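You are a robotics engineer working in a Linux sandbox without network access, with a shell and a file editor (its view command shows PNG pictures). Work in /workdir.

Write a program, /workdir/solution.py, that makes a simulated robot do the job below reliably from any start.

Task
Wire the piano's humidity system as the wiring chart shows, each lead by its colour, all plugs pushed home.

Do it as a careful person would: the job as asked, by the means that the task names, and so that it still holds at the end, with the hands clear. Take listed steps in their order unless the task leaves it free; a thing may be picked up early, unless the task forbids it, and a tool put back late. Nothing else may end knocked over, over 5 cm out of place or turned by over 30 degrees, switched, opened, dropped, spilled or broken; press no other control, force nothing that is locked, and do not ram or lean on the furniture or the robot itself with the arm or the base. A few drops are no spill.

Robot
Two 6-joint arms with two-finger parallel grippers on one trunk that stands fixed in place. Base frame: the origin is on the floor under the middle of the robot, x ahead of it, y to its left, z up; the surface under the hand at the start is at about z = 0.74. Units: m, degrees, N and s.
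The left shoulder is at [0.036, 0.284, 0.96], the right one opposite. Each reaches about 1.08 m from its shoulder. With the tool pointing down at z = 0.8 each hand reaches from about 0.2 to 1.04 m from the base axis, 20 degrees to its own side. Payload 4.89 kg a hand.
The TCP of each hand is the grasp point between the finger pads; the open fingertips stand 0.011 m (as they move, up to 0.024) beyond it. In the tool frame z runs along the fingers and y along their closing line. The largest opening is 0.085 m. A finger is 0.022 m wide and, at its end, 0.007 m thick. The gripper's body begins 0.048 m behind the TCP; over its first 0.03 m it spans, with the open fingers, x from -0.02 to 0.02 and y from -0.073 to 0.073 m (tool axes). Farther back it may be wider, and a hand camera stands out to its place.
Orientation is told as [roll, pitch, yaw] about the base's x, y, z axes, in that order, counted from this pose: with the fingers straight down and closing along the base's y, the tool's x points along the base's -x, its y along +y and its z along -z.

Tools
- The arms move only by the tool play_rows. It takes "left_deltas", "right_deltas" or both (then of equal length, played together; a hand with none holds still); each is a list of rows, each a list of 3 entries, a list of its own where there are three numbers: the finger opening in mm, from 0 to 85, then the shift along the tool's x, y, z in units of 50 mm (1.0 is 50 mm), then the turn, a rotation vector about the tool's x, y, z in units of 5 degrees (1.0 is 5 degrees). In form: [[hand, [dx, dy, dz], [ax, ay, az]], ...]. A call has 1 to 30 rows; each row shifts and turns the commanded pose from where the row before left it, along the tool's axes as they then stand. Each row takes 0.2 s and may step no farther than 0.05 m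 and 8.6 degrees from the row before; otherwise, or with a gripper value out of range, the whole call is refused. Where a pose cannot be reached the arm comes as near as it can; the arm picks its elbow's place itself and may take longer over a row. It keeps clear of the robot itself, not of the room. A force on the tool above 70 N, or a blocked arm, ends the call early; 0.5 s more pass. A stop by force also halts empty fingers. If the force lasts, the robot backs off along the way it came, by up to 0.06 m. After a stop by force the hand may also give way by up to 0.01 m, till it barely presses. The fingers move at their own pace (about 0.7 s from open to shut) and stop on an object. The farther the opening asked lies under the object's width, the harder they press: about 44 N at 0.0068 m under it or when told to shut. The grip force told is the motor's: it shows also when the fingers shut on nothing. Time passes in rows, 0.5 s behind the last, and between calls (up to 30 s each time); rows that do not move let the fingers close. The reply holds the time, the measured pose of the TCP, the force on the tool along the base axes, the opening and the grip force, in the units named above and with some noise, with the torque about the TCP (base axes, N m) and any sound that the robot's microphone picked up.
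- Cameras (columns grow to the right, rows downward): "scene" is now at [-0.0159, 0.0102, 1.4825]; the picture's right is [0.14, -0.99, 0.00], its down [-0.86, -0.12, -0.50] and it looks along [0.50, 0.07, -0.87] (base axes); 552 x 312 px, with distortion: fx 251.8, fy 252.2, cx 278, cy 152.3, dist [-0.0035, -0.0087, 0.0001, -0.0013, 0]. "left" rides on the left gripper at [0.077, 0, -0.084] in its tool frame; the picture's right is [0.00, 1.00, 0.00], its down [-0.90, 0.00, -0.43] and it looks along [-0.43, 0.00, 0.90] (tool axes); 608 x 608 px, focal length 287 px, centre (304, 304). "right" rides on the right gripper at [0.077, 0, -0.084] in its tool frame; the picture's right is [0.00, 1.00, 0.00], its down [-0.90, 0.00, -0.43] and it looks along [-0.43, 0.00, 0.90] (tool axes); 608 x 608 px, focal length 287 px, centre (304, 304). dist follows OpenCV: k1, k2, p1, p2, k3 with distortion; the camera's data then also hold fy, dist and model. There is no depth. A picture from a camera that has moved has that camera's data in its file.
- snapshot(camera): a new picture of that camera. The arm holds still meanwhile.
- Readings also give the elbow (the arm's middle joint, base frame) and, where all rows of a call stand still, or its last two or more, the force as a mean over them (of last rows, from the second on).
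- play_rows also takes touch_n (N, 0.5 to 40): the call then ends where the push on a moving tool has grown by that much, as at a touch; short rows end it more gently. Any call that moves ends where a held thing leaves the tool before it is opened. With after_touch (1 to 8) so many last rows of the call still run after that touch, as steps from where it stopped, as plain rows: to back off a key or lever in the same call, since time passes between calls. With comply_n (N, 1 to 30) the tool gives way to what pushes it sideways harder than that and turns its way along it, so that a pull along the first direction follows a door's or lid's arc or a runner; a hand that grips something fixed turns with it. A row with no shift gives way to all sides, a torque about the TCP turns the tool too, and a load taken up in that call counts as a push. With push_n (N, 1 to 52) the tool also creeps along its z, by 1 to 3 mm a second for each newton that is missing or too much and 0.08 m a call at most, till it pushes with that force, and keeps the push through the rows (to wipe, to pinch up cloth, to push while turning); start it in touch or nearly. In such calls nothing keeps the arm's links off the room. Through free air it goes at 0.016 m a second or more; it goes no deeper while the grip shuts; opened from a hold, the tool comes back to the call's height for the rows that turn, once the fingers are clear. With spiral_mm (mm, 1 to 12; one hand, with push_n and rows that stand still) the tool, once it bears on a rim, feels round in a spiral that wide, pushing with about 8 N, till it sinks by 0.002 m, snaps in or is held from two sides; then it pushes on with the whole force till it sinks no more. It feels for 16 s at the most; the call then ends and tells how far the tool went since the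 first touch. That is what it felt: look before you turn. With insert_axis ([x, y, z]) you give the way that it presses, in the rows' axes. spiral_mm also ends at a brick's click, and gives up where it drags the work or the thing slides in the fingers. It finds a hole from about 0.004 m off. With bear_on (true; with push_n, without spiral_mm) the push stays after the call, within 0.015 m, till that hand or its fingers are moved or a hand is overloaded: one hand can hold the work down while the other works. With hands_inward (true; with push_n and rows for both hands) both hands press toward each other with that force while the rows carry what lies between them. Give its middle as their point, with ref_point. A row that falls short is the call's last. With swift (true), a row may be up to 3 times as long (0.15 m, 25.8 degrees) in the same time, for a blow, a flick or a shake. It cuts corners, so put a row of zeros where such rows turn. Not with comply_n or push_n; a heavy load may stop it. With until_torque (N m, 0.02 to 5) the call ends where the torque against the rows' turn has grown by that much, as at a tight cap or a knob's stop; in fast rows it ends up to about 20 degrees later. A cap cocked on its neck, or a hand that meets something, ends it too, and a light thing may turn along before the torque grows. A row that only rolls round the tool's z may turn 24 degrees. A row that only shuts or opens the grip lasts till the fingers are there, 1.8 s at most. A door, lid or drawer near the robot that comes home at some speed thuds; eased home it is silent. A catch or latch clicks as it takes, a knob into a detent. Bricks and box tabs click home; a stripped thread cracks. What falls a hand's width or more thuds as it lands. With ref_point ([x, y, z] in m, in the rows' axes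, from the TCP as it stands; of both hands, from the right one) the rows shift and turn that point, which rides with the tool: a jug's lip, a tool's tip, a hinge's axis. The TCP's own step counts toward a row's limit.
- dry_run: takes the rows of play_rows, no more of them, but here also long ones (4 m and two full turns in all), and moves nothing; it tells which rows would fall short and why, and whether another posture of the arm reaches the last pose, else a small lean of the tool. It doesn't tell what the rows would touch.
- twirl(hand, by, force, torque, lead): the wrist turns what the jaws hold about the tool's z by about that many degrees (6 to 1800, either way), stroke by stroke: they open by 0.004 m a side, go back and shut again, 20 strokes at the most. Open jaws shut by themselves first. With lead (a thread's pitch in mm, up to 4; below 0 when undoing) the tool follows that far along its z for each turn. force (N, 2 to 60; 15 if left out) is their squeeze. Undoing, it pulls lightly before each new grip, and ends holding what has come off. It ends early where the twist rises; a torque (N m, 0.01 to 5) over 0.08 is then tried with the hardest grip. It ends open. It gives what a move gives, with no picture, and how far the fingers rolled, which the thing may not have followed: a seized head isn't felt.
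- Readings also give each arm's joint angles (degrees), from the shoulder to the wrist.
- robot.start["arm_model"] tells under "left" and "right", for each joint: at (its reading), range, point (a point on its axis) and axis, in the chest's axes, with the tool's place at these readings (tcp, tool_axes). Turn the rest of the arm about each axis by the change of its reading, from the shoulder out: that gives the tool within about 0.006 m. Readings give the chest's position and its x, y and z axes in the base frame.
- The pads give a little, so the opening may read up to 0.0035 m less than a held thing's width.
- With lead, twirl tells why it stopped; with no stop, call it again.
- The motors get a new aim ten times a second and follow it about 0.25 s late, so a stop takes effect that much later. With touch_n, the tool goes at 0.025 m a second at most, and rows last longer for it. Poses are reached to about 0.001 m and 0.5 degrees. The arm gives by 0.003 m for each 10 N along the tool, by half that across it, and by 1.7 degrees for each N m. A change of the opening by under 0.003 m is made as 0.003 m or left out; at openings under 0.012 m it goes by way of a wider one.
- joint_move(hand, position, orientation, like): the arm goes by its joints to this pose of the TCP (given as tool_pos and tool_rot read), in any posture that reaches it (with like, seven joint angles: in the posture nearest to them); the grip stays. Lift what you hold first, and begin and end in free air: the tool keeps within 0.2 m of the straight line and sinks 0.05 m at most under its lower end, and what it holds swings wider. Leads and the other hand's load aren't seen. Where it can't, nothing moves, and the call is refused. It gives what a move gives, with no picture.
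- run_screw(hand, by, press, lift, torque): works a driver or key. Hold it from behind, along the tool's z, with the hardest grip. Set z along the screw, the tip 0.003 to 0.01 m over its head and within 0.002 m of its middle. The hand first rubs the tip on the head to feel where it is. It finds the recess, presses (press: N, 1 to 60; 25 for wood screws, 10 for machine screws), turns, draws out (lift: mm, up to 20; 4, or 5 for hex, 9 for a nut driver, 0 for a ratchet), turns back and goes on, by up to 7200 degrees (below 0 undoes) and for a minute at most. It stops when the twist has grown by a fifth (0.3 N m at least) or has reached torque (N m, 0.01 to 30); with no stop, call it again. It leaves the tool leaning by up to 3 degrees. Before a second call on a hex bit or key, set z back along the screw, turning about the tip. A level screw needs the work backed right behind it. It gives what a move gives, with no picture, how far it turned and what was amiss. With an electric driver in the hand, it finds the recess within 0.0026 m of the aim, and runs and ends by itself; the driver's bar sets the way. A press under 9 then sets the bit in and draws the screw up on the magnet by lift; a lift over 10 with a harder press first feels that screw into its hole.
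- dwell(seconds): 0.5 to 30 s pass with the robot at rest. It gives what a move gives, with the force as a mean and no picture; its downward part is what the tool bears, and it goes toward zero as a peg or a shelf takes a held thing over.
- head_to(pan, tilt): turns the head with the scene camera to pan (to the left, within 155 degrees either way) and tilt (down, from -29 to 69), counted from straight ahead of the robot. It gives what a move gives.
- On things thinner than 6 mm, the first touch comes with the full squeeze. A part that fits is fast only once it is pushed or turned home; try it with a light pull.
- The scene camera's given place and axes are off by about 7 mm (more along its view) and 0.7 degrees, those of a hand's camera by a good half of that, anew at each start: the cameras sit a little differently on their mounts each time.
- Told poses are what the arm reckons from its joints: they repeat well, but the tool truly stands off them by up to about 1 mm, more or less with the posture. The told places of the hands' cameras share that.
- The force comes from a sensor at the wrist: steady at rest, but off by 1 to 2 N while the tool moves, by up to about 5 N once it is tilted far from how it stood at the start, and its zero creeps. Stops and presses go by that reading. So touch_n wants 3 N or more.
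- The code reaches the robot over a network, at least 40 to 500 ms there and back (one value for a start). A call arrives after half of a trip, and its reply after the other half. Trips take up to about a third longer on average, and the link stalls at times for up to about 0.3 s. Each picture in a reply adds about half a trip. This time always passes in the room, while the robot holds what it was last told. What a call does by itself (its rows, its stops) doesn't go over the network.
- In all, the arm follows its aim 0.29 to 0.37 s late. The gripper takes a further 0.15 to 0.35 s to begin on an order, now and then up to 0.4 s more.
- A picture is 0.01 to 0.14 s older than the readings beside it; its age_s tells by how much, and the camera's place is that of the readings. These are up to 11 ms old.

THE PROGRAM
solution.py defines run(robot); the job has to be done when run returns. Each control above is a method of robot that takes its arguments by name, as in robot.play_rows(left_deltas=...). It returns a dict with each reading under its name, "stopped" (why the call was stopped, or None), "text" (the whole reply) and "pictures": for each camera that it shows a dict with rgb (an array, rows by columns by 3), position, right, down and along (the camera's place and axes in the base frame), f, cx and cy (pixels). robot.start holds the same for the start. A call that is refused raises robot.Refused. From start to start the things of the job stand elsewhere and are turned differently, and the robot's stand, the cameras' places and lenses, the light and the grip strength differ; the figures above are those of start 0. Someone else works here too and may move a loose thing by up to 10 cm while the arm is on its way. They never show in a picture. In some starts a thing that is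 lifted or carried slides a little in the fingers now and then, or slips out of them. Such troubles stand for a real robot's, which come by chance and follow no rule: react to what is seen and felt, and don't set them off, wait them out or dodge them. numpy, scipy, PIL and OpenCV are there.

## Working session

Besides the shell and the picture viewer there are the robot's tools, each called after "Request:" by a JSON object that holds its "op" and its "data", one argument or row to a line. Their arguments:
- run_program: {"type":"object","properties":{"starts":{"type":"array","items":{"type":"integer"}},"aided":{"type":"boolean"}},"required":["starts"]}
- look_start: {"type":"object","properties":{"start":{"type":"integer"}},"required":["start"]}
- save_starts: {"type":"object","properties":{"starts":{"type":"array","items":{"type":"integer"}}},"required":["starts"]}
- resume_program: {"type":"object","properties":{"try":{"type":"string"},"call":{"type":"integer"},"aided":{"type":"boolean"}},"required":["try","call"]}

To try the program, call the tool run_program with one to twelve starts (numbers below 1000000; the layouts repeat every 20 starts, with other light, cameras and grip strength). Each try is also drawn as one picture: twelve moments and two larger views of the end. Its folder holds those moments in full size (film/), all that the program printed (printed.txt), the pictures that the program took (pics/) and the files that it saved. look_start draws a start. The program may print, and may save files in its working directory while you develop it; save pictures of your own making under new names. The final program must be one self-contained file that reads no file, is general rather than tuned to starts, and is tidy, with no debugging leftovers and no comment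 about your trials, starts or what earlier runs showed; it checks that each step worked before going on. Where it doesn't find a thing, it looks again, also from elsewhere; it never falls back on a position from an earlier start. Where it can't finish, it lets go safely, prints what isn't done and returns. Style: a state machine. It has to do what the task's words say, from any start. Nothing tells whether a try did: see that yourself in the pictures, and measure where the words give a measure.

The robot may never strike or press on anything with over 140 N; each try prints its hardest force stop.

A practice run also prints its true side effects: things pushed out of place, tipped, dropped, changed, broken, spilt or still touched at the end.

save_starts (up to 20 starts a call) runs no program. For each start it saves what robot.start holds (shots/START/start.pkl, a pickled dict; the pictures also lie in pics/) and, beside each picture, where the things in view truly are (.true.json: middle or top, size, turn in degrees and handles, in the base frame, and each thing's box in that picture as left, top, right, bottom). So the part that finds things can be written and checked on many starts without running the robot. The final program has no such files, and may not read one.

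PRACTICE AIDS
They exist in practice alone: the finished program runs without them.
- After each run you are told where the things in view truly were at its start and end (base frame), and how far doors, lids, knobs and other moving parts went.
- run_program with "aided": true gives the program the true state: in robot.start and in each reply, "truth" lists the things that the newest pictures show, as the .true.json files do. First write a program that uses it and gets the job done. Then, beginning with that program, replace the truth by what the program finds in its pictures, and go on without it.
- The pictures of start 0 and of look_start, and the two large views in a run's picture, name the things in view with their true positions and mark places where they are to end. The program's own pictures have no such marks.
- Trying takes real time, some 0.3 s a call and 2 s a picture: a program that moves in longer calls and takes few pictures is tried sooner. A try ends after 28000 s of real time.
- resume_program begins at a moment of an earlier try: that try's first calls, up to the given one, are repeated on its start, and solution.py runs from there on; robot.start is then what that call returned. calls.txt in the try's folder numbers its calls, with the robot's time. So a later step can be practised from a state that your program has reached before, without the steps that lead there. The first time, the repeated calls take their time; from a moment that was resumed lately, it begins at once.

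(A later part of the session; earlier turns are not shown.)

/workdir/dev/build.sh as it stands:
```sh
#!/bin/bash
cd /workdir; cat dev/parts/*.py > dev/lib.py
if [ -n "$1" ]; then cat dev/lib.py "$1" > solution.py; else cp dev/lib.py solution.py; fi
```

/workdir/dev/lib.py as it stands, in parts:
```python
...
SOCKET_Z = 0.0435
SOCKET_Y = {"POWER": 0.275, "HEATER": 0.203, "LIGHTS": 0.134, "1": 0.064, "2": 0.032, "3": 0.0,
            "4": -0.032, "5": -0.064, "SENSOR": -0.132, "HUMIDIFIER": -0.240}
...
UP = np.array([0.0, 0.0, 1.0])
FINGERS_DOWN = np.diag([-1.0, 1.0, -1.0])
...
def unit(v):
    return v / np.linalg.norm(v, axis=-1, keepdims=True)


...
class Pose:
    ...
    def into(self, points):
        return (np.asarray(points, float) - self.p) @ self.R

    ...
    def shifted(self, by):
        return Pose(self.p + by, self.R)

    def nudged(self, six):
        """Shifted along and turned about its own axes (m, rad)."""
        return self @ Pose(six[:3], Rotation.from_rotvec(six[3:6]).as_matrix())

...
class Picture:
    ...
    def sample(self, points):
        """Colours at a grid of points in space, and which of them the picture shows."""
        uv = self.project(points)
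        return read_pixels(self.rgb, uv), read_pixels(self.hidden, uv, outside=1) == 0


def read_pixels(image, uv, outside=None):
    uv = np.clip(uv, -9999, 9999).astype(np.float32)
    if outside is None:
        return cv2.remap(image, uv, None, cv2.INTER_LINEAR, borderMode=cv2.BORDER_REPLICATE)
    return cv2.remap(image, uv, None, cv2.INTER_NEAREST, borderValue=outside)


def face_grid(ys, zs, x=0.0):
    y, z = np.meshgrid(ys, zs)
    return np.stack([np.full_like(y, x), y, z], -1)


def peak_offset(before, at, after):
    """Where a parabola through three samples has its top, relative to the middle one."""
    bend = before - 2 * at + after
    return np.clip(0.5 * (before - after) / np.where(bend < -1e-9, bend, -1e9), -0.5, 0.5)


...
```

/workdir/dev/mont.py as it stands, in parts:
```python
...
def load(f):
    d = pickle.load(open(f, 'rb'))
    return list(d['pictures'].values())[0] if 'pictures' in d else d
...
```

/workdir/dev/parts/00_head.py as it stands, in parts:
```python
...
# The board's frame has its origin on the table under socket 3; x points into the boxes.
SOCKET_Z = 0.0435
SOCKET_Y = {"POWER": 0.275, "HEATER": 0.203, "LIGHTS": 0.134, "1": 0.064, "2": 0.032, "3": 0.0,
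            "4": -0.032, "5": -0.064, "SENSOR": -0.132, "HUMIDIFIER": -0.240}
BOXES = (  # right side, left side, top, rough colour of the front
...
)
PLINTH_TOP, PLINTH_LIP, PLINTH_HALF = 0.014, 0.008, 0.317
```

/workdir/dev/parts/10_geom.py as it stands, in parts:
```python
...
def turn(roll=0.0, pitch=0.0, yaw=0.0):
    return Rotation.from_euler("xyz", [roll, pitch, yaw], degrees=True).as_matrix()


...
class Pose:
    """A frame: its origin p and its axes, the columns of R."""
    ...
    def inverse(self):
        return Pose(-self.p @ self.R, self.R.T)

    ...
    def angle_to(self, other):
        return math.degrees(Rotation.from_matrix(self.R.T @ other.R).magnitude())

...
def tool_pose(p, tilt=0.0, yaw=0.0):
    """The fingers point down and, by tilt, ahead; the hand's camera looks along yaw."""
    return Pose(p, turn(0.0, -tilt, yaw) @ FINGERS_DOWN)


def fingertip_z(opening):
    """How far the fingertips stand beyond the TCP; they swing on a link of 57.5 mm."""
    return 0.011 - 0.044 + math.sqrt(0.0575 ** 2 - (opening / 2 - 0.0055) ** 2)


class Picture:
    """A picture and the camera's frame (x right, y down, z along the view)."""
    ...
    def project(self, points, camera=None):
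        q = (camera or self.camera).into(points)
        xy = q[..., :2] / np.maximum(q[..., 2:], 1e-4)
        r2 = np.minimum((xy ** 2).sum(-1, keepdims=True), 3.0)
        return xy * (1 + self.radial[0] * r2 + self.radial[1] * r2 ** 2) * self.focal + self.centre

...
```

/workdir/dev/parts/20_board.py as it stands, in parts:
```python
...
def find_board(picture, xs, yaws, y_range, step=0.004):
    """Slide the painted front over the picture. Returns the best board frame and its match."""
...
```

```bash
cd /workdir; cat > dev/parts/15_robot.py <<'EOF'


# ---------------------------------------------------------------- the robot
SIDES = ("left", "right")
OUTWARD = {"left": 1.0, "right": -1.0}


def gripper_parts(opening):
    """The gripper as convex parts, each a set of corners in the tool frame."""
    gap, tip = opening / 2, fingertip_z(opening)
    pad = [(gap, tip), (gap + 0.0075, tip), (gap + 0.0075, tip - 0.038), (gap, tip - 0.038)]
    back = [(gap + 0.007, tip - 0.004), (gap + 0.012, tip - 0.009), (gap + 0.016, tip - 0.04),
            (gap + 0.007, tip - 0.04)]
    links = [(gap + 0.002, tip - 0.04), (gap + 0.014, tip - 0.037), (gap + 0.031, tip - 0.047),
             (0.065 + 0.1 * opening, -0.06), (0.067 + 0.07 * opening, -0.1), (0.006, -0.1), (0.006, -0.07)]
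    parts = [[(x, side * y, z) for y, z in outline for x in (-half, half)]
             for outline, half in ((pad, 0.011), (back, 0.008), (links, 0.0195)) for side in (1, -1)]
    parts.append([(0.038 * math.cos(a), 0.038 * math.sin(a), z)
                  for a in np.arange(12) * math.pi / 6 for z in (-0.062, -0.1)])
    return [np.array(part) for part in parts]


def rows_between(a, b, opening, step, swing):
    spin = Rotation.from_matrix(a.R.T @ b.R).as_rotvec()
    count = max(1, math.ceil(np.linalg.norm(b.p - a.p) / step), math.ceil(a.angle_to(b) / swing))
    rows = []
    for i in range(count):
        axes = a.R @ Rotation.from_rotvec(spin * i / count).as_matrix()
        rows.append([opening * 1000, ((b.p - a.p) @ axes / count / 0.05).tolist(),
                     (np.degrees(spin) / count / 5).tolist()])
    return rows


class Hand:
    """One arm: what it last read, where it is told to be, and how its camera sits."""

    def __init__(self, rig, side):
        self.rig, self.side = rig, side
        self.aim = self.pose
        self.opening = 0.085
        self.told_mount = self.pose.inverse() @ Picture(rig.reading["pictures"][side]).camera
        self.mount = self.told_mount

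    def read(self, name):
        return self.rig.reading[f"{self.side}_{name}"]

    @property
    def pose(self):
        return Pose(self.read("tool_pos"), turn(*self.read("tool_rot")) @ FINGERS_DOWN)

    @property
    def force(self):
        return np.array(self.read("contact_force"))

    @property
    def width(self):
        return self.read("width")

    def still_row(self):
        return [self.opening * 1000, [0, 0, 0], [0, 0, 0]]

    def rows_along(self, path, step=0.04, swing=7.0):
        poses = [self.aim, *path]
        return [row for a, b in zip(poses, poses[1:]) for row in rows_between(a, b, self.opening, step, swing)]

    def move(self, *path, **options):
        return self.rig.move({self: path}, **options)

    def grip(self, opening):
        self.opening = opening
        self.rig.play(**{self.side + "_deltas": [self.still_row()]})

    def look(self):
        picture = Picture(self.rig.robot.snapshot(camera=self.side)["pictures"][self.side])
        picture.tool = picture.camera @ self.told_mount.inverse()
        picture.camera = picture.tool @ self.mount
        for part in gripper_parts(self.width):
            corners = picture.project(part, self.mount)
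            cv2.fillConvexPoly(picture.hidden, cv2.convexHull(np.clip(corners, -3000, 3000).astype(np.int32)), 1)
        picture.hidden = cv2.dilate(picture.hidden, np.ones((5, 5), np.uint8))
        return picture


class Rig:
    """Both arms and the newest reading."""

    def __init__(self, robot):
        self.robot, self.reading = robot, robot.start
        self.hands = {side: Hand(self, side) for side in SIDES}

    def play(self, **arguments):
        self.reading = self.robot.play_rows(**arguments)
        return self.reading

    def move(self, paths, step=0.04, swing=7.0, rest=1, **options):
        """Moves hands along their paths together. True if nothing stopped them."""
        rows = {hand: hand.rows_along(path, step, swing) for hand, path in paths.items()}
        length = max(map(len, rows.values())) + rest
        for hand, path in paths.items():
            rows[hand] += [hand.still_row()] * (length - len(rows[hand]))
            hand.aim = path[-1]
        for first in range(0, length, 30):
            batch = {hand.side + "_deltas": own[first:first + 30] for hand, own in rows.items()}
            if self.play(**batch, **options)["stopped"]:
                for hand in paths:
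                    hand.aim = hand.pose
                return False
        return True
EOF
cat > dev/x_cal.py <<'EOF'

import pickle
def run(robot):
    rig = Rig(robot)
    board, m = find_board(Picture(robot.start['pictures']['scene']), np.arange(0.45, 0.75, 0.01), [0.0], (-0.4, 0.4), 0.005)
    park = {s: tool_pose([0.42, OUTWARD[s] * 0.42, 1.02]) for s in SIDES}
    rig.move({h: [park[s]] for s, h in rig.hands.items()})
    out = {}
    for s, h in rig.hands.items():
        o = OUTWARD[s]
        pics = []
        h.move(board @ tool_pose([-0.10, 0, 0.2], 20))
        p = h.look(); pics.append(p)
        b, m = find_board(p, board.p[0] + np.arange(-0.05, 0.05, 0.003), [0.0], (board.p[1] - 0.05, board.p[1] + 0.05), 0.003)
        print(s, board.p, b.p, m)
        for x, y, z, t, yaw, roll in [(-0.05, 0.0, 0.13, 20, 0, 0), (-0.05, 0.13 * o, 0.12, 20, 0, 0), (-0.05, 0.1, 0.13, 15, -35, 0), (-0.05, -0.1, 0.13, 15, 35, 0), (-0.07, 0, 0.11, 0, 0, 0), (-0.06, 0, 0.13, 35, 0, 0),
                                (-0.06, 0.02, 0.13, 15, 0, 20), (-0.06, -0.02, 0.13, 15, 0, -20), (-0.10, -0.1 * o, 0.11, 15, 0, 0)]:
            q = tool_pose([x, y, z], t, yaw)
            q.R = turn(roll=roll) @ q.R
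            ok = h.move(b @ q)
            p = h.look(); p.width = h.width; p.read = h.pose; pics.append(p)
            if not ok: print(rig.reading['stopped'])
        h.move(board @ tool_pose([-0.12, 0, 0.2], 10), park[s])
        out[s] = dict(board=(b.p, b.R), told=(h.told_mount.p, h.told_mount.R), pics=[dict(rgb=p.rgb.astype(np.uint8), tool=(p.tool.p, p.tool.R), hidden=p.hidden, width=getattr(p, 'width', 0.085)) for p in pics])
    pickle.dump(out, open('cal.pkl', 'wb'))
EOF
dev/build.sh dev/x_cal.py
```

```text
(no output)
```

Request:
{"op": "run_program", "data": {
  "starts": [0,1,2,3,7,8],
  "aided": true
}}

```text
start 0: the program ran to its end; ended at 55 s after 43 calls; force stops 0; side effects: none; picture: runs/006_start0/film.png
truly, at the start (base frame, m): black lead middle [0.455, 0.086, 0.744]; black plug middle [0.401, 0.293, 0.747], turned 13.0 degrees; black plug middle [0.497, -0.122, 0.747], turned -177.0 degrees; red lead middle [0.42, -0.038, 0.743]; red plug middle [0.414, 0.176, 0.747], turned 1.0 degrees; red plug middle [0.425, -0.252, 0.747], turned -178.0 degrees; white lead middle [0.288, 0.006, 0.743]; white plug middle [0.292, 0.221, 0.747], turned -1.0 degrees; white plug middle [0.284, -0.21, 0.747], turned 179.0 degrees; yellow lead middle [0.466, -0.039, 0.743]; yellow plug middle [0.48, 0.17, 0.747], turned 14.0 degrees; yellow plug middle [0.462, -0.247, 0.747], turned -162.0 degrees; blue lead middle [0.376, -0.055, 0.743]; blue plug middle [0.37, 0.159, 0.747], turned 2.0 degrees; blue plug middle [0.382, -0.268, 0.747], turned -178.0 degrees; felt buffer middle [0.612, 0.35, 0.749], turned -90.0 degrees
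truly, at the end (base frame, m): black lead middle [0.455, 0.086, 0.744]; black plug middle [0.401, 0.293, 0.747], turned 13.0 degrees; black plug middle [0.497, -0.122, 0.747], turned -177.0 degrees; red lead middle [0.42, -0.038, 0.743]; red plug middle [0.414, 0.176, 0.747], turned 1.0 degrees; red plug middle [0.425, -0.252, 0.747], turned -178.0 degrees; white lead middle [0.288, 0.006, 0.743]; white plug middle [0.292, 0.221, 0.747], turned -1.0 degrees; white plug middle [0.284, -0.21, 0.747], turned 179.0 degrees; yellow lead middle [0.466, -0.039, 0.743]; yellow plug middle [0.48, 0.17, 0.747], turned 14.0 degrees; yellow plug middle [0.462, -0.247, 0.747], turned -162.0 degrees; blue lead middle [0.376, -0.055, 0.743]; blue plug middle [0.37, 0.159, 0.747], turned 2.0 degrees; blue plug middle [0.382, -0.268, 0.747], turned -178.0 degrees; pedal box cover middle [0.432, 0.395, 0.768], turned 0.0 degrees
left [ 0.54  -0.065  0.74 ] [ 0.538 -0.046  0.74 ] 0.8457807302474976
right [ 0.54  -0.065  0.74 ] [ 0.538 -0.046  0.74 ] 0.8636613488197327

start 1: the program ran to its end; ended at 65 s after 43 calls; force stops 0; side effects: none; picture: runs/006_start1/film.png
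truly, at the start (base frame, m): black lead middle [0.4, 0.102, 0.744]; black plug middle [0.394, 0.313, 0.747], turned -11.0 degrees; black plug middle [0.422, -0.109, 0.747], turned -180.0 degrees; red lead middle [0.51, 0.174, 0.743]; red plug middle [0.491, 0.387, 0.747], turned 5.0 degrees; red plug middle [0.531, -0.038, 0.747], turned -175.0 degrees; white lead middle [0.404, 0.034, 0.743]; white plug middle [0.415, 0.249, 0.747], turned -1.0 degrees; white plug middle [0.393, -0.181, 0.747], turned 177.0 degrees; yellow lead middle [0.566, 0.177, 0.743]; yellow plug middle [0.562, 0.393, 0.747], turned 1.0 degrees; yellow plug middle [0.571, -0.039, 0.747], turned -179.0 degrees; blue lead middle [0.503, 0.059, 0.743]; blue plug middle [0.489, 0.273, 0.747], turned 4.0 degrees; blue plug middle [0.517, -0.154, 0.747], turned -176.0 degrees; pedal box cover middle [0.532, 0.545, 0.768], turned 0.0 degrees
truly, at the end (base frame, m): black lead middle [0.4, 0.102, 0.744]; black plug middle [0.394, 0.313, 0.747], turned -11.0 degrees; black plug middle [0.422, -0.109, 0.747], turned -180.0 degrees; red lead middle [0.51, 0.174, 0.743]; red plug middle [0.491, 0.387, 0.747], turned 5.0 degrees; red plug middle [0.531, -0.038, 0.747], turned -175.0 degrees; white lead middle [0.404, 0.034, 0.743]; white plug middle [0.415, 0.249, 0.747], turned -1.0 degrees; white plug middle [0.393, -0.181, 0.747], turned 177.0 degrees; yellow lead middle [0.566, 0.177, 0.743]; yellow plug middle [0.571, -0.039, 0.747], turned -179.0 degrees; blue lead middle [0.503, 0.059, 0.743]; blue plug middle [0.489, 0.273, 0.747], turned 4.0 degrees; blue plug middle [0.517, -0.154, 0.747], turned -176.0 degrees; polish bottle middle [0.425, -0.42, 0.799], turned -90.0 degrees; key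 cleaner bottle middle [0.5, -0.42, 0.788], turned -90.0 degrees
left [0.64 0.11 0.74] [0.641 0.108 0.74 ] 0.8680707812309265
right [0.64 0.11 0.74] [0.647 0.105 0.74 ] 0.8402191996574402

start 2: the program ran to its end; ended at 62 s after 43 calls; force stops 0; side effects: none; picture: runs/006_start2/film.png
truly, at the start (base frame, m): black lead middle [0.449, 0.037, 0.743]; black plug middle [0.443, 0.251, 0.747], turned 0.0 degrees; black plug middle [0.476, -0.174, 0.747], turned -165.0 degrees; red lead middle [0.509, 0.054, 0.743]; red plug middle [0.477, 0.265, 0.747], turned 9.0 degrees; red plug middle [0.544, -0.157, 0.747], turned -171.0 degrees; white lead middle [0.354, -0.008, 0.743]; white plug middle [0.354, 0.208, 0.747], turned 0.0 degrees; white plug middle [0.353, -0.223, 0.747], turned 180.0 degrees; yellow lead middle [0.538, -0.066, 0.743]; yellow plug middle [0.556, 0.149, 0.747], turned -5.0 degrees; yellow plug middle [0.52, -0.282, 0.747], turned 175.0 degrees; blue lead middle [0.436, -0.106, 0.743]; blue plug middle [0.426, 0.108, 0.747], turned 3.0 degrees; blue plug middle [0.447, -0.319, 0.747], turned -177.0 degrees; felt buffer middle [0.662, 0.35, 0.749], turned -90.0 degrees
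truly, at the end (base frame, m): black lead middle [0.449, 0.037, 0.743]; black plug middle [0.443, 0.251, 0.747], turned 0.0 degrees; black plug middle [0.476, -0.174, 0.747], turned -165.0 degrees; red lead middle [0.509, 0.054, 0.743]; red plug middle [0.477, 0.265, 0.747], turned 9.0 degrees; red plug middle [0.544, -0.157, 0.747], turned -171.0 degrees; white lead middle [0.354, -0.008, 0.743]; white plug middle [0.354, 0.208, 0.747], turned 0.0 degrees; white plug middle [0.353, -0.223, 0.747], turned 180.0 degrees; yellow lead middle [0.538, -0.066, 0.743]; yellow plug middle [0.556, 0.149, 0.747], turned -5.0 degrees; yellow plug middle [0.52, -0.282, 0.747], turned 175.0 degrees; blue lead middle [0.436, -0.106, 0.743]; blue plug middle [0.426, 0.108, 0.747], turned 3.0 degrees; blue plug middle [0.447, -0.319, 0.747], turned -177.0 degrees; pedal box cover middle [0.482, 0.395, 0.768], turned 0.0 degrees
left [ 0.57 -0.04  0.74] [ 0.586 -0.045  0.74 ] 0.7815769910812378
right [ 0.57 -0.04  0.74] [ 0.586 -0.045  0.74 ] 0.8150825500488281

start 3: the program ran to its end; ended at 75 s after 43 calls; force stops 0; side effects: none; picture: runs/006_start3/film.png
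truly, at the start (base frame, m): black lead middle [0.372, 0.213, 0.743]; black plug middle [0.338, 0.424, 0.747], turned 8.0 degrees; black plug middle [0.402, 0.001, 0.747], turned -171.0 degrees; red lead middle [0.509, 0.196, 0.743]; red plug middle [0.469, 0.406, 0.747], turned 10.0 degrees; red plug middle [0.553, -0.013, 0.747], turned -171.0 degrees; white lead middle [0.383, 0.054, 0.744]; white plug middle [0.382, 0.27, 0.747], turned -3.0 degrees; white plug middle [0.396, -0.161, 0.747], turned -176.0 degrees; yellow lead middle [0.531, 0.124, 0.743]; yellow plug middle [0.509, 0.339, 0.747], turned 6.0 degrees; yellow plug middle [0.552, -0.091, 0.747], turned -173.0 degrees; blue lead middle [0.466, 0.046, 0.743]; blue plug middle [0.436, 0.257, 0.747], turned 8.0 degrees; blue plug middle [0.497, -0.166, 0.747], turned -172.0 degrees; felt buffer middle [0.662, 0.5, 0.749], turned -90.0 degrees
truly, at the end (base frame, m): black lead middle [0.372, 0.213, 0.743]; black plug middle [0.338, 0.424, 0.747], turned 8.0 degrees; black plug middle [0.402, 0.001, 0.747], turned -171.0 degrees; red lead middle [0.509, 0.196, 0.743]; red plug middle [0.469, 0.406, 0.747], turned 10.0 degrees; red plug middle [0.553, -0.013, 0.747], turned -171.0 degrees; white lead middle [0.383, 0.054, 0.744]; white plug middle [0.382, 0.27, 0.747], turned -3.0 degrees; white plug middle [0.396, -0.161, 0.747], turned -176.0 degrees; yellow lead middle [0.531, 0.124, 0.743]; yellow plug middle [0.509, 0.339, 0.747], turned 6.0 degrees; yellow plug middle [0.552, -0.091, 0.747], turned -173.0 degrees; blue lead middle [0.466, 0.046, 0.743]; blue plug middle [0.436, 0.257, 0.747], turned 8.0 degrees; blue plug middle [0.497, -0.166, 0.747], turned -172.0 degrees; polish bottle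 middle [0.375, -0.42, 0.799], turned -90.0 degrees
left [0.61  0.115 0.74 ] [0.59  0.107 0.74 ] 0.8291656970977783
right [0.61  0.115 0.74 ] [0.581 0.104 0.74 ] 0.7214884161949158

start 7: the program ran to its end; ended at 68 s after 43 calls; force stops 0; side effects: none; picture: runs/006_start7/film.png
truly, at the start (base frame, m): black lead middle [0.427, -0.013, 0.743]; black plug middle [0.416, 0.2, 0.747], turned 3.0 degrees; black plug middle [0.437, -0.227, 0.747], turned -177.0 degrees; red lead middle [0.607, 0.046, 0.744]; red plug middle [0.593, 0.258, 0.747], turned -2.0 degrees; red plug middle [0.597, -0.163, 0.747], turned 161.0 degrees; white lead middle [0.414, -0.095, 0.743]; white plug middle [0.406, 0.12, 0.747], turned 2.0 degrees; white plug middle [0.422, -0.31, 0.747], turned -178.0 degrees; yellow lead middle [0.595, -0.074, 0.743]; yellow plug middle [0.605, 0.141, 0.747], turned 7.0 degrees; yellow plug middle [0.577, -0.288, 0.747], turned 178.0 degrees; blue lead middle [0.498, -0.089, 0.743]; blue plug middle [0.474, 0.124, 0.747], turned 6.0 degrees; blue plug middle [0.521, -0.301, 0.747], turned -174.0 degrees; key cleaner bottle middle [0.5, -0.57, 0.788], turned -90.0 degrees
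truly, at the end (base frame, m): black lead middle [0.427, -0.013, 0.743]; black plug middle [0.416, 0.2, 0.747], turned 3.0 degrees; black plug middle [0.437, -0.227, 0.747], turned -177.0 degrees; red lead middle [0.607, 0.046, 0.744]; red plug middle [0.593, 0.258, 0.747], turned -2.0 degrees; red plug middle [0.597, -0.163, 0.747], turned 161.0 degrees; white lead middle [0.414, -0.095, 0.743]; white plug middle [0.406, 0.12, 0.747], turned 2.0 degrees; white plug middle [0.422, -0.31, 0.747], turned -178.0 degrees; yellow lead middle [0.595, -0.074, 0.743]; yellow plug middle [0.605, 0.141, 0.747], turned 7.0 degrees; yellow plug middle [0.577, -0.288, 0.747], turned 178.0 degrees; blue lead middle [0.498, -0.089, 0.743]; blue plug middle [0.474, 0.124, 0.747], turned 6.0 degrees; blue plug middle [0.521, -0.301, 0.747], turned -174.0 degrees; polish bottle middle [0.425, -0.57, 0.799], turned -90.0 degrees
left [ 0.65  -0.045  0.74 ] [ 0.63  -0.041  0.74 ] 0.7652270197868347
right [ 0.65  -0.045  0.74 ] [ 0.642 -0.05   0.74 ] 0.7646719217300415

start 8: the program ran to its end; ended at 64 s after 43 calls; force stops 0; side effects: none; picture: runs/006_start8/film.png
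truly, at the start (base frame, m): black lead middle [0.379, 0.192, 0.743]; black plug middle [0.352, 0.404, 0.747], turned 7.0 degrees; black plug middle [0.405, -0.021, 0.747], turned -173.0 degrees; red lead middle [0.465, 0.148, 0.743]; red plug middle [0.467, 0.362, 0.747], turned 0.0 degrees; red plug middle [0.465, -0.066, 0.747], turned 180.0 degrees; white lead middle [0.339, 0.082, 0.743]; white plug middle [0.33, 0.297, 0.747], turned 3.0 degrees; white plug middle [0.349, -0.133, 0.747], turned -177.0 degrees; yellow lead middle [0.532, 0.161, 0.743]; yellow plug middle [0.519, 0.377, 0.747], turned 3.0 degrees; yellow plug middle [0.545, -0.054, 0.747], turned -177.0 degrees; blue lead middle [0.43, 0.069, 0.743]; blue plug middle [0.441, 0.282, 0.747], turned -3.0 degrees; blue plug middle [0.42, -0.145, 0.747], turned 177.0 degrees; felt buffer middle [0.662, 0.5, 0.749], turned -90.0 degrees
truly, at the end (base frame, m): black lead middle [0.379, 0.192, 0.743]; black plug middle [0.352, 0.404, 0.747], turned 7.0 degrees; black plug middle [0.405, -0.021, 0.747], turned -173.0 degrees; red lead middle [0.465, 0.148, 0.743]; red plug middle [0.467, 0.362, 0.747], turned 0.0 degrees; red plug middle [0.465, -0.066, 0.747], turned 180.0 degrees; white lead middle [0.339, 0.082, 0.743]; white plug middle [0.33, 0.297, 0.747], turned 3.0 degrees; white plug middle [0.349, -0.133, 0.747], turned -177.0 degrees; yellow lead middle [0.532, 0.161, 0.743]; yellow plug middle [0.519, 0.377, 0.747], turned 3.0 degrees; yellow plug middle [0.545, -0.054, 0.747], turned -177.0 degrees; blue lead middle [0.43, 0.069, 0.743]; blue plug middle [0.441, 0.282, 0.747], turned -3.0 degrees; blue plug middle [0.42, -0.145, 0.747], turned 177.0 degrees; polish bottle middle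 [0.375, -0.42, 0.799], turned -90.0 degrees
left [0.58 0.11 0.74] [0.581 0.105 0.74 ] 0.8169262409210205
right [0.58 0.11 0.74] [0.587 0.108 0.74 ] 0.8455085754394531
```

```bash
cd /workdir; cat > dev/parts/25_calib.py <<'EOF'


def hole_outline(name, y, z):
    """Signed distance from the rim of a socket's hole."""
    if name in ("1", "LIGHTS"):
        return np.maximum(abs(y) - 0.0065, abs(z) - 0.0045)
    return np.hypot(y, z) - (0.0022 if name in ("5", "SENSOR") else 0.0032)


def rim_response(picture, board, name, reach, step=0.00025):
    """How well the socket's rim fits at each shift from its expected place on the front."""
    near = np.arange(-32, 33) * step
    distance = hole_outline(name, *np.meshgrid(near, near[8:-8])) / 0.0005
    kernel = distance * np.exp(-distance ** 2 / 2)
    kernel = np.where(kernel > 0, kernel / kernel[kernel > 0].sum(), kernel / -kernel[kernel < 0].sum())
    count = round(reach / step)
    wide = np.arange(-32 - count, 33 + count) * step
    rgb, seen = picture.sample(board.out(face_grid(wide + SOCKET_Y[name], wide[8:-8] + SOCKET_Z)))
    kernel = kernel.astype(np.float32)
    response = cv2.matchTemplate(np.log(rgb.mean(-1) + 15), kernel, cv2.TM_CCORR)
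    covered = cv2.matchTemplate((~seen).astype(np.float32), abs(kernel), cv2.TM_CCORR) > 0.02
    return np.where(covered, 0.0, response), (np.arange(2 * count + 1) - count) * step


def find_socket(picture, board, name, reach=0.003):
    """The socket's middle in the board's frame as this picture shows it, or None."""
    response, shifts = rim_response(picture, board, name, reach)
    i, j = np.unravel_index(response.argmax(), response.shape)
    if response[i, j] < 0.06 or min(i, j) < 1 or max(i, j) > len(shifts) - 2:
        return None
    if (response[i - 1:i + 2, j - 1:j + 2] == 0).any():
        return None
    step = shifts[1] - shifts[0]
    return np.array([0.0, SOCKET_Y[name] + shifts[j] + step * peak_offset(*response[i, j - 1:j + 2]),
                     SOCKET_Z + shifts[i] + step * peak_offset(*response[i - 1:i + 2, j])])


def socket_pixels(picture, board, reach):
    """Where the sockets are in a picture; the humidistat's row is found first, as a whole."""
    responses = [rim_response(picture, board, name, reach) for name in "12345"]
    total, shifts = sum(np.sqrt(np.maximum(r, 0)) for r, _ in responses), responses[0][1]
    i, j = np.unravel_index(total.argmax(), total.shape)
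    board = board.nudged([0, shifts[j], shifts[i], 0, 0, 0])
    found = {name: find_socket(picture, board, name) for name in SOCKET_Y}
    return {name: picture.project(board.out(at)) for name, at in found.items() if at is not None}


# ---------------------------------------------------------------- where a hand's camera sits
def edge_offsets(image, pixels, normals, reach):
    """For each pixel, how far along its normal the image rises most steeply, and how steeply."""
    offsets = np.arange(-reach, reach + 0.01, 0.5)
    tangents = normals[:, ::-1] * (1, -1)
    lines = pixels[:, None] + normals[:, None] * offsets[None, :, None]
    profile = sum(read_pixels(image, lines + side * tangents[:, None]) for side in (-1, 0, 1)) / 3
    slope = cv2.GaussianBlur(np.gradient(profile, axis=1) * 2, (5, 1), 1.0)
    k, rows = slope[:, 1:-1].argmax(1) + 1, np.arange(len(pixels))
    fine = peak_offset(slope[rows, k - 1], slope[rows, k], slope[rows, k + 1])
    return offsets[k] + 0.5 * fine, slope[rows, k]


def pad_outline(side, opening):
    """Points on the far and the lower edge of a finger pad, and the way that those edges run."""
    y, tip = side * opening / 2, fingertip_z(opening)
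    far = [(-0.011, y, tip - back) for back in np.linspace(0.006, 0.033, 18)]
    low = [(x, y, tip) for x in np.linspace(-0.006, 0.007, 12)]
    return np.array(far + low), np.array([(0, 0, side)] * len(far) + [(side, 0, 0)] * len(low), float)


def image_normals(picture, points, tangents, camera=None):
    pixels = picture.project(points, camera)
    along = unit(picture.project(points + 1e-4 * tangents, camera) - pixels)
    return pixels, along[:, ::-1] * (1, -1)


def pad_edges(pictures, mount, opening):
    """Edge points of both pads; in the mean of several views only the gripper stays sharp."""
    grey = np.log(np.mean([p.rgb for p in pictures], axis=(0, 3)) + 25).astype(np.float32)
    soft = cv2.GaussianBlur(grey, (0, 0), 1.0)
    shifts = np.stack(np.meshgrid(np.arange(-36, 37), np.arange(-36, 37)), -1).reshape(-1, 1, 2)
    found = []
    for side in (1, -1):
        points, tangents = pad_outline(side, opening)
        pixels, normals = image_normals(pictures[0], points, tangents, mount)
        rise = read_pixels(soft, pixels + shifts + 1.5 * normals) - read_pixels(soft, pixels + shifts - 1.5 * normals)
        pixels = pixels + shifts[np.tanh(rise / 0.5).sum(1).argmax()]
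        offsets, _ = edge_offsets(grey, pixels, normals, 3.0)
        found.append((points, pixels + offsets[:, None] * normals, normals))
    return [np.concatenate(part) for part in zip(*found)]
EOF
dev/build.sh; cat > dev/t4.py <<'EOF'
import sys,pickle,time; sys.path.insert(0,'dev')
from lib import *
import lib
def mk(d,mount):
    T=Pose(*d['tool']); C=T@mount
    p=Picture(dict(rgb=d['rgb'],position=C.p,right=C.R[:,0],down=C.R[:,1],along=C.R[:,2],f=287.,cx=304.,cy=304.)); p.tool=T; p.hidden=d['hidden']; return p
if __name__=='__main__':
  np.set_printoptions(suppress=True,linewidth=200)
  allres={}
  for s in (0,1,2,3,7,8):
    D=pickle.load(open(f'runs/006_start{s}/cal.pkl','rb'))
    for h,d in D.items():
        told=Pose(*d['told']); b0=Pose(*d['board'])
        pics=[mk(q,told) for q in d['pics']]
        P,U,N=pad_edges(pics,told,0.0851)
        def fres(x): return ((pics[0].project(P,told.nudged(x))-U)*N).sum(1)
        sf=least_squares(lambda x:np.r_[fres(x)/0.3,x[:3]/0.005,x[3:]/0.01],np.zeros(6),loss='soft_l1',x_scale=0.001)
        m1=told.nudged(sf.x)
        pics=[mk(q,m1) for q in d['pics']]
        obs=[socket_pixels(p,b0,0.015) for p in pics]
        def sres(x):
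            m=told.nudged(x[:6]); b=b0.nudged([*x[6:9],0,0,x[9]])
            return np.concatenate([p.project(b.out([0,SOCKET_Y[n],SOCKET_Z]),p.tool@m)-uv for p,o in zip(pics,obs) for n,uv in o.items()])
        ss=least_squares(lambda x:sres(x)/0.3,np.r_[sf.x,0,0,0,0],loss='soft_l1',x_scale=0.001)
        sj=least_squares(lambda x:np.r_[sres(x)/0.5,fres(x[:6])/0.2],ss.x,loss='soft_l1',x_scale=0.001)
        tip=np.array([0,0,0.022])
        dif=lambda x:(told.nudged(x[:6]).out(m1.into(tip))-tip)*1000
        bb=lambda x:b0.nudged([*x[6:9],0,0,x[9]])
        print(s,h[0],'f rms %.2f'%fres(sf.x).std(),np.degrees(sf.x[3:]).round(1),'| n',sum(map(len,obs)),'med %.2f'%np.median(abs(sres(ss.x))),np.degrees(ss.x[3:6]).round(1),'dtip',dif(ss.x).round(2),(bb(ss.x).p*1000).round(1),'| J med %.2f f %.2f'%(np.median(abs(sres(sj.x))),fres(sj.x[:6]).std()),(bb(sj.x).p*1000).round(1),round(bb(sj.x).yaw,2))
        m=told.nudged(ss.x[:6]); b=bb(ss.x)
        for q in d['pics']:
            p=mk(q,m)
            for n in SOCKET_Y:
                at=find_socket(p,b,n)
                if at is not None: allres.setdefault(n,[]).append(at[1:]-[SOCKET_Y[n],SOCKET_Z])
  for n,v in allres.items(): v=np.array(v)*1000; print(n,len(v),np.median(v,0).round(2),np.percentile(abs(v),[50,90],axis=0).round(2).tolist())
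EOF
python3 dev/t4.py
```

```text
0 l f rms 0.09 [-0.2  0.4 -0.5] | n 54 med 0.08 [-0.2  0.3 -0.4] dtip [-0.75 -0.22 -0.51] [536.1 -45.  738.8] | J med 0.12 f 0.09 [535.9 -44.8 738.2] -0.02
0 r f rms 0.07 [-0.2  0.1 -0.3] | n 57 med 0.10 [-0.3  0.  -0.4] dtip [-0.45 -1.43 -0.36] [535.8 -46.9 738.6] | J med 0.20 f 0.07 [535.6 -45.7 738.3] -0.15
1 l f rms 0.07 [-0.1  0.1  0.2] | n 42 med 0.10 [-0.2  0.2  0.2] dtip [-0.13 -0.09 -0.95] [636.1 104.7 738.9] | J med 0.13 f 0.07 [636.3 104.7 738. ] 0.01
1 r f rms 0.12 [ 0.5  0.2 -0.5] | n 26 med 1.16 [-0.9  0.7  0.2] dtip [ 9.3   3.55 -0.32] [629.  109.8 737.9] | J med 0.32 f 0.13 [635.3 105.2 737.9] 0.06
2 l f rms 0.13 [-0.2 -0.1 -0.2] | n 70 med 0.12 [-0.1  0.1 -0.1] dtip [ 1.26 -0.66 -0.27] [584.2 -45.7 738.8] | J med 0.24 f 0.15 [585.1 -45.3 738.7] -0.09
2 r f rms 0.07 [-0.2 -0.  -0.3] | n 66 med 0.10 [-0.2 -0.  -0.3] dtip [ 1.51  0.51 -0.47] [583.2 -43.8 738.7] | J med 0.23 f 0.08 [584.2 -44.3 738.5] 0.09
3 l f rms 0.05 [0.1 0.1 0.1] | n 42 med 0.12 [0.1 0.2 0.1] dtip [-0.35  0.09 -1.09] [584.8 105.5 738.5] | J med 0.15 f 0.05 [584.8 105.4 737.4] -0.07
3 r f rms 0.13 [-0.3  0.  -0.6] | n 53 med 0.08 [-0.3  0.2 -0.6] dtip [-0.55 -0.42 -0.39] [585.7 104.4 738.7] | J med 0.11 f 0.13 [585.5 104.7 738.4] -0.13
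7 l f rms 0.12 [-0.1  0.5  0.1] | n 43 med 0.12 [-0.1  0.2  0.2] dtip [ 1.73  0.64 -0.62] [633.1 -44.7 738.8] | J med 0.19 f 0.14 [634.2 -45.2 738.8] 0.01
7 r f rms 0.10 [0.1 0.2 0.3] | n 41 med 0.08 [0.4 0.5 0.2] dtip [ 2.07  1.58 -0.45] [633.4 -43.1 738.2] | J med 0.19 f 0.14 [634.8 -44.6 738.3] 0.12
8 l f rms 0.07 [-0.4  0.1  0.3] | n 50 med 0.07 [-0.3  0.1  0.2] dtip [ 1.71  0.69 -0.72] [583.1 105.8 738.4] | J med 0.21 f 0.08 [584.2 105.3 738.4] -0.1
8 r f rms 0.08 [-0.   0.1  0.1] | n 67 med 0.11 [ 0.1 -0.   0.1] dtip [ 1.34  1.4  -0.29] [584.  106.3 739.3] | J med 0.22 f 0.10 [584.8 105.3 739.4] 0.06
POWER 16 [ 0.04 -0.12] [[0.14, 0.24], [0.99, 1.06]]
HEATER 71 [ 0.04 -0.11] [[0.18, 0.19], [0.46, 0.34]]
LIGHTS 83 [ 0.01 -0.06] [[0.12, 0.16], [0.35, 0.5]]
1 91 [-0.03 -0.04] [[0.08, 0.14], [0.27, 0.37]]
2 95 [-0.02  0.02] [[0.07, 0.1], [0.23, 0.28]]
3 105 [ 0.01 -0.01] [[0.08, 0.11], [0.21, 0.31]]
4 95 [0.   0.02] [[0.07, 0.1], [0.19, 0.27]]
5 98 [0. 0.] [[0.09, 0.08], [0.23, 0.24]]
SENSOR 89 [ 0.04 -0.02] [[0.16, 0.11], [0.3, 0.27]]
HUMIDIFIER 45 [-1.78  0.09] [[1.78, 0.2], [2.21, 0.32]]
```

```bash
cd /workdir; cat > dev/t5.py <<'EOF'
import sys,pickle,time; sys.path.insert(0,'dev')
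from t4 import *
np.set_printoptions(suppress=True,linewidth=200)
ps=[];Rs=[]
for s in range(20):
  d=pickle.load(open(f'shots/{s}/start.pkl','rb'))
  for h in SIDES:
    m=Pose(d[h+'_tool_pos'],turn(*d[h+'_tool_rot'])@FINGERS_DOWN).inverse()@Picture(d['pictures'][h]).camera
    ps.append(m.p);Rs.append(m.R)
ps=np.array(ps);print(ps.mean(0),ps.min(0),ps.max(0)); R=Rotation.from_matrix(Rs).mean(); print(R.as_matrix().T, np.degrees((R.inv()*Rotation.from_matrix(Rs)).as_rotvec()).std(0))
a=math.radians(25.54)
NOM=Pose([0.0767,0,-0.0845],np.array([[0,1,0],[-math.cos(a),0,-math.sin(a)],[-math.sin(a),0,math.cos(a)]]).T)
lib.SOCKET_Y['HUMIDIFIER']=-0.2418
for s in (0,1,2,3,7,8):
    D=pickle.load(open(f'runs/006_start{s}/cal.pkl','rb'))
    for h,d in D.items():
        t0=Pose(*d['told']); told=NOM; b0=Pose(*d['board'])
        for q in d['pics']:
            T=Pose(*q['tool'])@t0@NOM.inverse(); q['tool']=(T.p,T.R)
        b0.p[0]=0.535+0.05*round((b0.p[0]-0.535)/0.05)
        pics=[mk(q,told) for q in d['pics']]
        P,U,N=pad_edges(pics,told,0.0851)
        def fres(x): return ((pics[0].project(P,told.nudged(x))-U)*N).sum(1)
        sf=least_squares(lambda x:np.r_[fres(x)/0.3,x[:3]/0.005,x[3:]/0.01],np.zeros(6),loss='soft_l1',x_scale=0.001)
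        m1=told.nudged(sf.x)
        pics=[mk(q,m1) for q in d['pics']]
        obs=[socket_pixels(p,b0,0.015) for p in pics]
        def sres(x):
            m=told.nudged(x[:6]); b=b0.nudged([*x[6:9],0,0,x[9]])
            return np.concatenate([p.project(b.out([0,SOCKET_Y[n],SOCKET_Z]),p.tool@m)-uv for p,o in zip(pics,obs) for n,uv in o.items()])
        ss=least_squares(lambda x:sres(x)/0.3,np.r_[sf.x,0,0,0,0],loss='soft_l1',x_scale=0.001)
        sj=least_squares(lambda x:np.r_[sres(x)/0.5,fres(x[:6])/0.2],ss.x,loss='soft_l1',x_scale=0.001)
        tip=np.array([0,0,0.022])
        dif=lambda x:(told.nudged(x[:6]).out(m1.into(tip))-tip)*1000
        bb=lambda x:b0.nudged([*x[6:9],0,0,x[9]])
        print(s,h[0],(sf.x[:3]*1000).round(1),'med %.2f'%np.median(abs(sres(ss.x))),'dtip',dif(ss.x).round(2),(bb(ss.x).p*1000).round(1),'| J med %.2f'%(np.median(abs(sres(sj.x)))),(bb(sj.x).p*1000).round(1),round(bb(sj.x).yaw,2))
EOF
python3 dev/t5.py
```

```text
[ 0.07678278 -0.0000156  -0.08465695] [ 0.0748 -0.002  -0.0851] [ 0.07944771  0.0018     -0.08409952]
[[ 0.00014139  0.99999997  0.00019954]
 [-0.90262185  0.00021351 -0.43043437]
 [-0.4304344  -0.00011925  0.90262186]] [0.05366646 0.06230733 0.05107433]
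0 l [ 2.  -1.   4.4] med 0.07 dtip [ 0.1  -0.04 -0.17] [536.1 -45.1 738.9] | J med 0.08 [536.2 -45.1 738.7] 0.05
0 r [ 1.  -1.   1.5] med 0.12 dtip [ 0.12 -0.13 -0.25] [535.8 -46.9 738.7] | J med 0.12 [535.9 -46.8 738.5] -0.0
1 l [-2.1 -1.6  2.1] med 0.11 dtip [ 0.85 -0.02 -0.5 ] [636.2 104.9 738.9] | J med 0.16 [636.8 104.8 738.7] -0.02
1 r [ 2.  -4.7  3.6] med 0.08 dtip [ 0.23  0.18 -0.26] [635.7 103.3 738.8] | J med 0.12 [635.8 103.2 738.6] -0.03
2 l [ 2.5  2.5 -8.8] med 0.13 dtip [ 0.14 -0.16 -0.01] [584.2 -45.7 738.7] | J med 0.16 [584.3 -45.7 738.7] -0.02
2 r [ 1.5 -1.6 -1.8] med 0.10 dtip [ 0.08 -0.01 -0.4 ] [583.2 -43.8 738.6] | J med 0.12 [583.3 -43.8 738.3] 0.04
3 l [ 0.6 -3.2  3.4] med 0.15 dtip [ 0.85  0.11 -1.07] [584.7 105.4 738.4] | J med 0.18 [585.4 105.4 737.5] -0.1
3 r [ 0.7  4.4 -3.8] med 0.08 dtip [ 0.25  0.44 -0.54] [585.8 104.2 738.8] | J med 0.14 [586.1 103.9 738.4] 0.01
7 l [-4.2  4.4  2.9] med 0.12 dtip [ 0.22 -0.04 -0.36] [633.1 -44.9 738.7] | J med 0.14 [633.3 -44.8 738.4] 0.01
7 r [ 6.2 -0.9 -6.9] med 0.11 dtip [ 0.77 -0.11 -0.76] [633.4 -43.2 738.3] | J med 0.16 [633.9 -43.3 737.7] 0.07
8 l [ 3.1  1.7 -2.4] med 0.08 dtip [ 0.41 -0.08 -0.82] [583.1 105.5 738.5] | J med 0.13 [583.5 105.6 737.8] 0.0
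8 r [-0.2  2.8 -3.7] med 0.11 dtip [ 0.77 -0.15 -0.47] [584.  106.3 739.3] | J med 0.15 [584.5 106.4 739. ] -0.05
```

```bash
cd /workdir; python3 - <<'EOF'
import re
def sub(f,a,b):
    s=open(f).read(); assert a in s,(f,a); open(f,'w').write(s.replace(a,b))
sub('dev/parts/00_head.py','SOCKET_Z = 0.0435','SOCKET_Z = 0.042')
sub('dev/parts/00_head.py','"HUMIDIFIER": -0.240}','"HUMIDIFIER": -0.2418}')
sub('dev/parts/00_head.py','PLINTH_TOP, PLINTH_LIP, PLINTH_HALF = 0.014, 0.008, 0.317','PLINTH_TOP, PLINTH_LIP, PLINTH_HALF = 0.012, 0.008, 0.317')
f='dev/parts/15_robot.py'
sub(f,'''OUTWARD = {"left": 1.0, "right": -1.0}
''','''OUTWARD = {"left": 1.0, "right": -1.0}
CAMERA_MOUNT = Pose([0.0768, 0.0, -0.0846], turn(pitch=-25.5) @ turn(yaw=90))
''')
sub(f,'''        self.aim = self.pose
        self.opening = 0.085
        self.told_mount = self.pose.inverse() @ Picture(rig.reading["pictures"][side]).camera
        self.mount = self.told_mount
''','''        self.mount = CAMERA_MOUNT
        self.bias = np.zeros(3)
        self.opening = 0.085
        self.aim = self.pose
''')
sub(f,'''        return Pose(self.read("tool_pos"), turn''','''        return Pose(self.read("tool_pos") + self.bias, turn''')
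sub(f,'''        picture = Picture(self.rig.robot.snapshot(camera=self.side)["pictures"][self.side])
        picture.tool = picture.camera @ self.told_mount.inverse()
''','''        """Takes a picture; further moves count from where that picture puts the tool."""
        picture = Picture(self.rig.robot.snapshot(camera=self.side)["pictures"][self.side])
        picture.tool = self.aim = picture.camera @ CAMERA_MOUNT.inverse()
        self.bias = picture.tool.p - self.read("tool_pos")
''')
f='dev/parts/25_calib.py'
sub(f,'y, tip = side * opening / 2, fingertip_z(opening)','y, tip = side * (opening / 2 + 0.0002), fingertip_z(opening)')
open(f,'a').write('''

def fit_mount(pictures, opening, board=None, sightings=()):
    """The camera's place on the hand from the pads, and with sockets in sight the board's too.

    Returns the mount, the board and the median misfit in pixels."""
    points, pixels, normals = pad_edges(pictures, CAMERA_MOUNT, opening)

    def unpack(x):
        return CAMERA_MOUNT.nudged(x[:6]), board and board.nudged([*x[6:9], 0, 0, x[9]])

    def misfits(x):
        mount, frame = unpack(x)
        pads = ((pictures[0].project(points, mount) - pixels) * normals).sum(1)
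        holes = [picture.project(frame.out([0, SOCKET_Y[name], SOCKET_Z]), picture.tool @ mount) - pixel
                 for picture, found in zip(pictures, sightings) for name, pixel in found.items()]
        return pads, np.ravel(holes)

    def residuals(x):
        pads, holes = misfits(x)
        return np.concatenate([pads / 0.25, holes / 0.3, x[:3] / 0.005, x[3:6] / 0.01, x[6:] / 0.1])

    x = least_squares(residuals, np.zeros(10), loss="soft_l1", x_scale=0.001).x
    return (*unpack(x), max(np.median(abs(m)) for m in misfits(x) if len(m)))


def calibrate(pictures, opening, board):
    """Mount and board from a hand's views of the board's front, or None if they don't agree."""
    mount, _, _ = fit_mount(pictures, opening)
    for reach in (0.016, 0.004):
        for picture in pictures:
            picture.camera = picture.tool @ mount
        sightings = [socket_pixels(picture, board, reach) for picture in pictures]
        if sum(map(len, sightings)) < 12:
            return None
        mount, board, misfit = fit_mount(pictures, opening, board, sightings)
    return (mount, board) if misfit < 0.4 else None
''')
EOF
cat > dev/x_common.py <<'EOF'

import pickle
def extra(r):
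    keys = ('clock', 'left_', 'right_', 'chest', 'head')
    return [l for l in r['text'].split('\n') if not l.startswith(keys) and 'joints allow' not in l]
def save(name, p, **k):
    pickle.dump(dict(rgb=p.rgb.astype(np.uint8), tool=(p.tool.p, p.tool.R), cam=(p.camera.p, p.camera.R), hidden=p.hidden, **k), open(name + '.pkl', 'wb'))
def setup(robot, sides=SIDES):
    rig = Rig(robot)
    board, m = find_board(Picture(robot.start['pictures']['scene']), np.arange(0.45, 0.75, 0.01), [0.0], (-0.4, 0.4), 0.005)
    rig.park = {s: tool_pose([0.42, OUTWARD[s] * 0.42, 1.02]) for s in SIDES}
    rig.move({h: [rig.park[s]] for s, h in rig.hands.items()})
    for s in sides:
        h = rig.hands[s]
        h.move(board @ tool_pose([-0.10, 0, 0.2], 20))
        p = h.look(); pics = [p]
        b, m = find_board(p, board.p[0] + np.arange(-0.05, 0.05, 0.003), [0.0], (board.p[1] - 0.05, board.p[1] + 0.05), 0.003)
        for x, y, z, t, yaw in [(-0.05, 0.09, 0.13, 15, -20), (-0.07, 0, 0.11, 10, 0), (-0.05, -0.09, 0.13, 15, 20)]:
            h.move(b @ tool_pose([x, y, z], t, yaw)); pics.append(h.look())
        h.mount, h.board = calibrate(pics, h.width, b)
        print(s, h.board.p.round(4), h.board.yaw)
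        h.move(board @ tool_pose([-0.12, 0, 0.2], 10), rig.park[s])
    return rig
def true_plug(rig, colour, side):
    ts = [t for t in rig.reading['truth'] if t['name'] == colour + ' plug']
    t = max(ts, key=lambda t: OUTWARD[side] * t['centre'][1])
    return Pose(t['centre'], turn(yaw=t['yaw'] + 90)).nudged([{'yellow': -0.005, 'white': -0.0045}.get(colour, -0.003), 0, 0, 0, 0, 0])
EOF
cat dev/x_common.py > dev/x_ins.py; cat >> dev/x_ins.py <<'EOF'
def run(robot):
    rig = setup(robot, ['left'])
    h = rig.hands['left']; B = h.board
    G = tool_pose([-0.003, 0, 0], 15).nudged([0, 0, -0.0222, 0, 0, 0])
    def show(tag):
        q = B.inverse() @ h.pose @ G.inverse()
        print(tag, 'gap %.1f' % (-(q.p[0] + 0.014) * 1000), 'yz', ((q.p[1:] - [SOCKET_Y[name], SOCKET_Z]) * 1000).round(1), 'F', h.force, 'w', h.width, 't', rig.reading['clock'], extra(rig.reading) or '')
    for colour, name, pin, off, spiral in [('white', '1', 0.012, (0, 0), 0), ('yellow', '5', 0.014, (0, 0), 0), ('red', '4', 0.010, (0, 0), 0), ('blue', '3', 0.010, (0.002, -0.0025), 5), ('black', '2', 0.01, (0, 0), 5)]:
        print('=====', colour)
        h.move(B @ tool_pose([-0.13, 0.15, 0.22])); h.look()
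        rig.reading['truth'] = robot.snapshot(camera='scene')['truth']
        P = true_plug(rig, colour, 'left'); P.p[2] = B.p[2] + 0.007
        h.opening = 0.026
        h.move((P @ G).shifted(0.08 * UP), (P @ G).shifted(0.02 * UP)); save(colour + '0', h.look())
        h.move(P @ G, step=0.003, touch_n=5)
        h.grip(0); save(colour + '1', h.look()); print('w', h.width, h.pose.p - (P @ G).p)
        h.move((P @ G).shifted(0.06 * UP))
        def at(gap): return B @ Pose([-0.014 - gap, SOCKET_Y[name] + off[0], SOCKET_Z + off[1]], np.eye(3)) @ G
        h.move(at(0.07).shifted(0.03 * UP), at(0.045), at(0.028), step=0.025)
        p = h.look(); save(colour + '2', p)
        print('socket', find_socket(p, B, name))
        h.move(at(pin + 0.004), step=0.008); show('near'); h.aim = h.pose
        h.move(at(pin + 0.001), step=0.008); show('near')
        if spiral:
            rig.play(left_deltas=[h.still_row()] * 5, push_n=28, spiral_mm=spiral, insert_axis=(B.R[:, 0] @ h.aim.R).tolist()); show('spiral')
            h.aim = h.pose
            h.move(h.aim.shifted([-0.002, 0, 0])); show('back')
        else:
            for i in range(14):
                h.move(at(pin - 0.0015 * i), rest=0); show(i)
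                if h.force[0] < -32 or 'heard' in rig.reading['text']: break
        for i in range(8):
            if h.force[0] > -2: break
            h.move(h.aim.shifted([h.force[0] * 0.00025, 0, 0])); show('back')
        h.grip(0.022)
        h.move(h.aim.shifted(0.06 * UP)); save(colour + '3', h.look())
        print([t for t in robot.snapshot(camera='left')['truth'] if t['name'] == colour + ' plug'])
EOF
dev/build.sh dev/x_ins.py; python3 -c "
import sys; sys.path.insert(0,'dev')
from lib import *; print(CAMERA_MOUNT.R.T)"
```

```text
[[ 2.00414193e-16  1.00000000e+00  9.55926664e-17]
 [-9.02585284e-01  2.22044605e-16 -4.30511097e-01]
 [-4.30511097e-01  0.00000000e+00  9.02585284e-01]]
```

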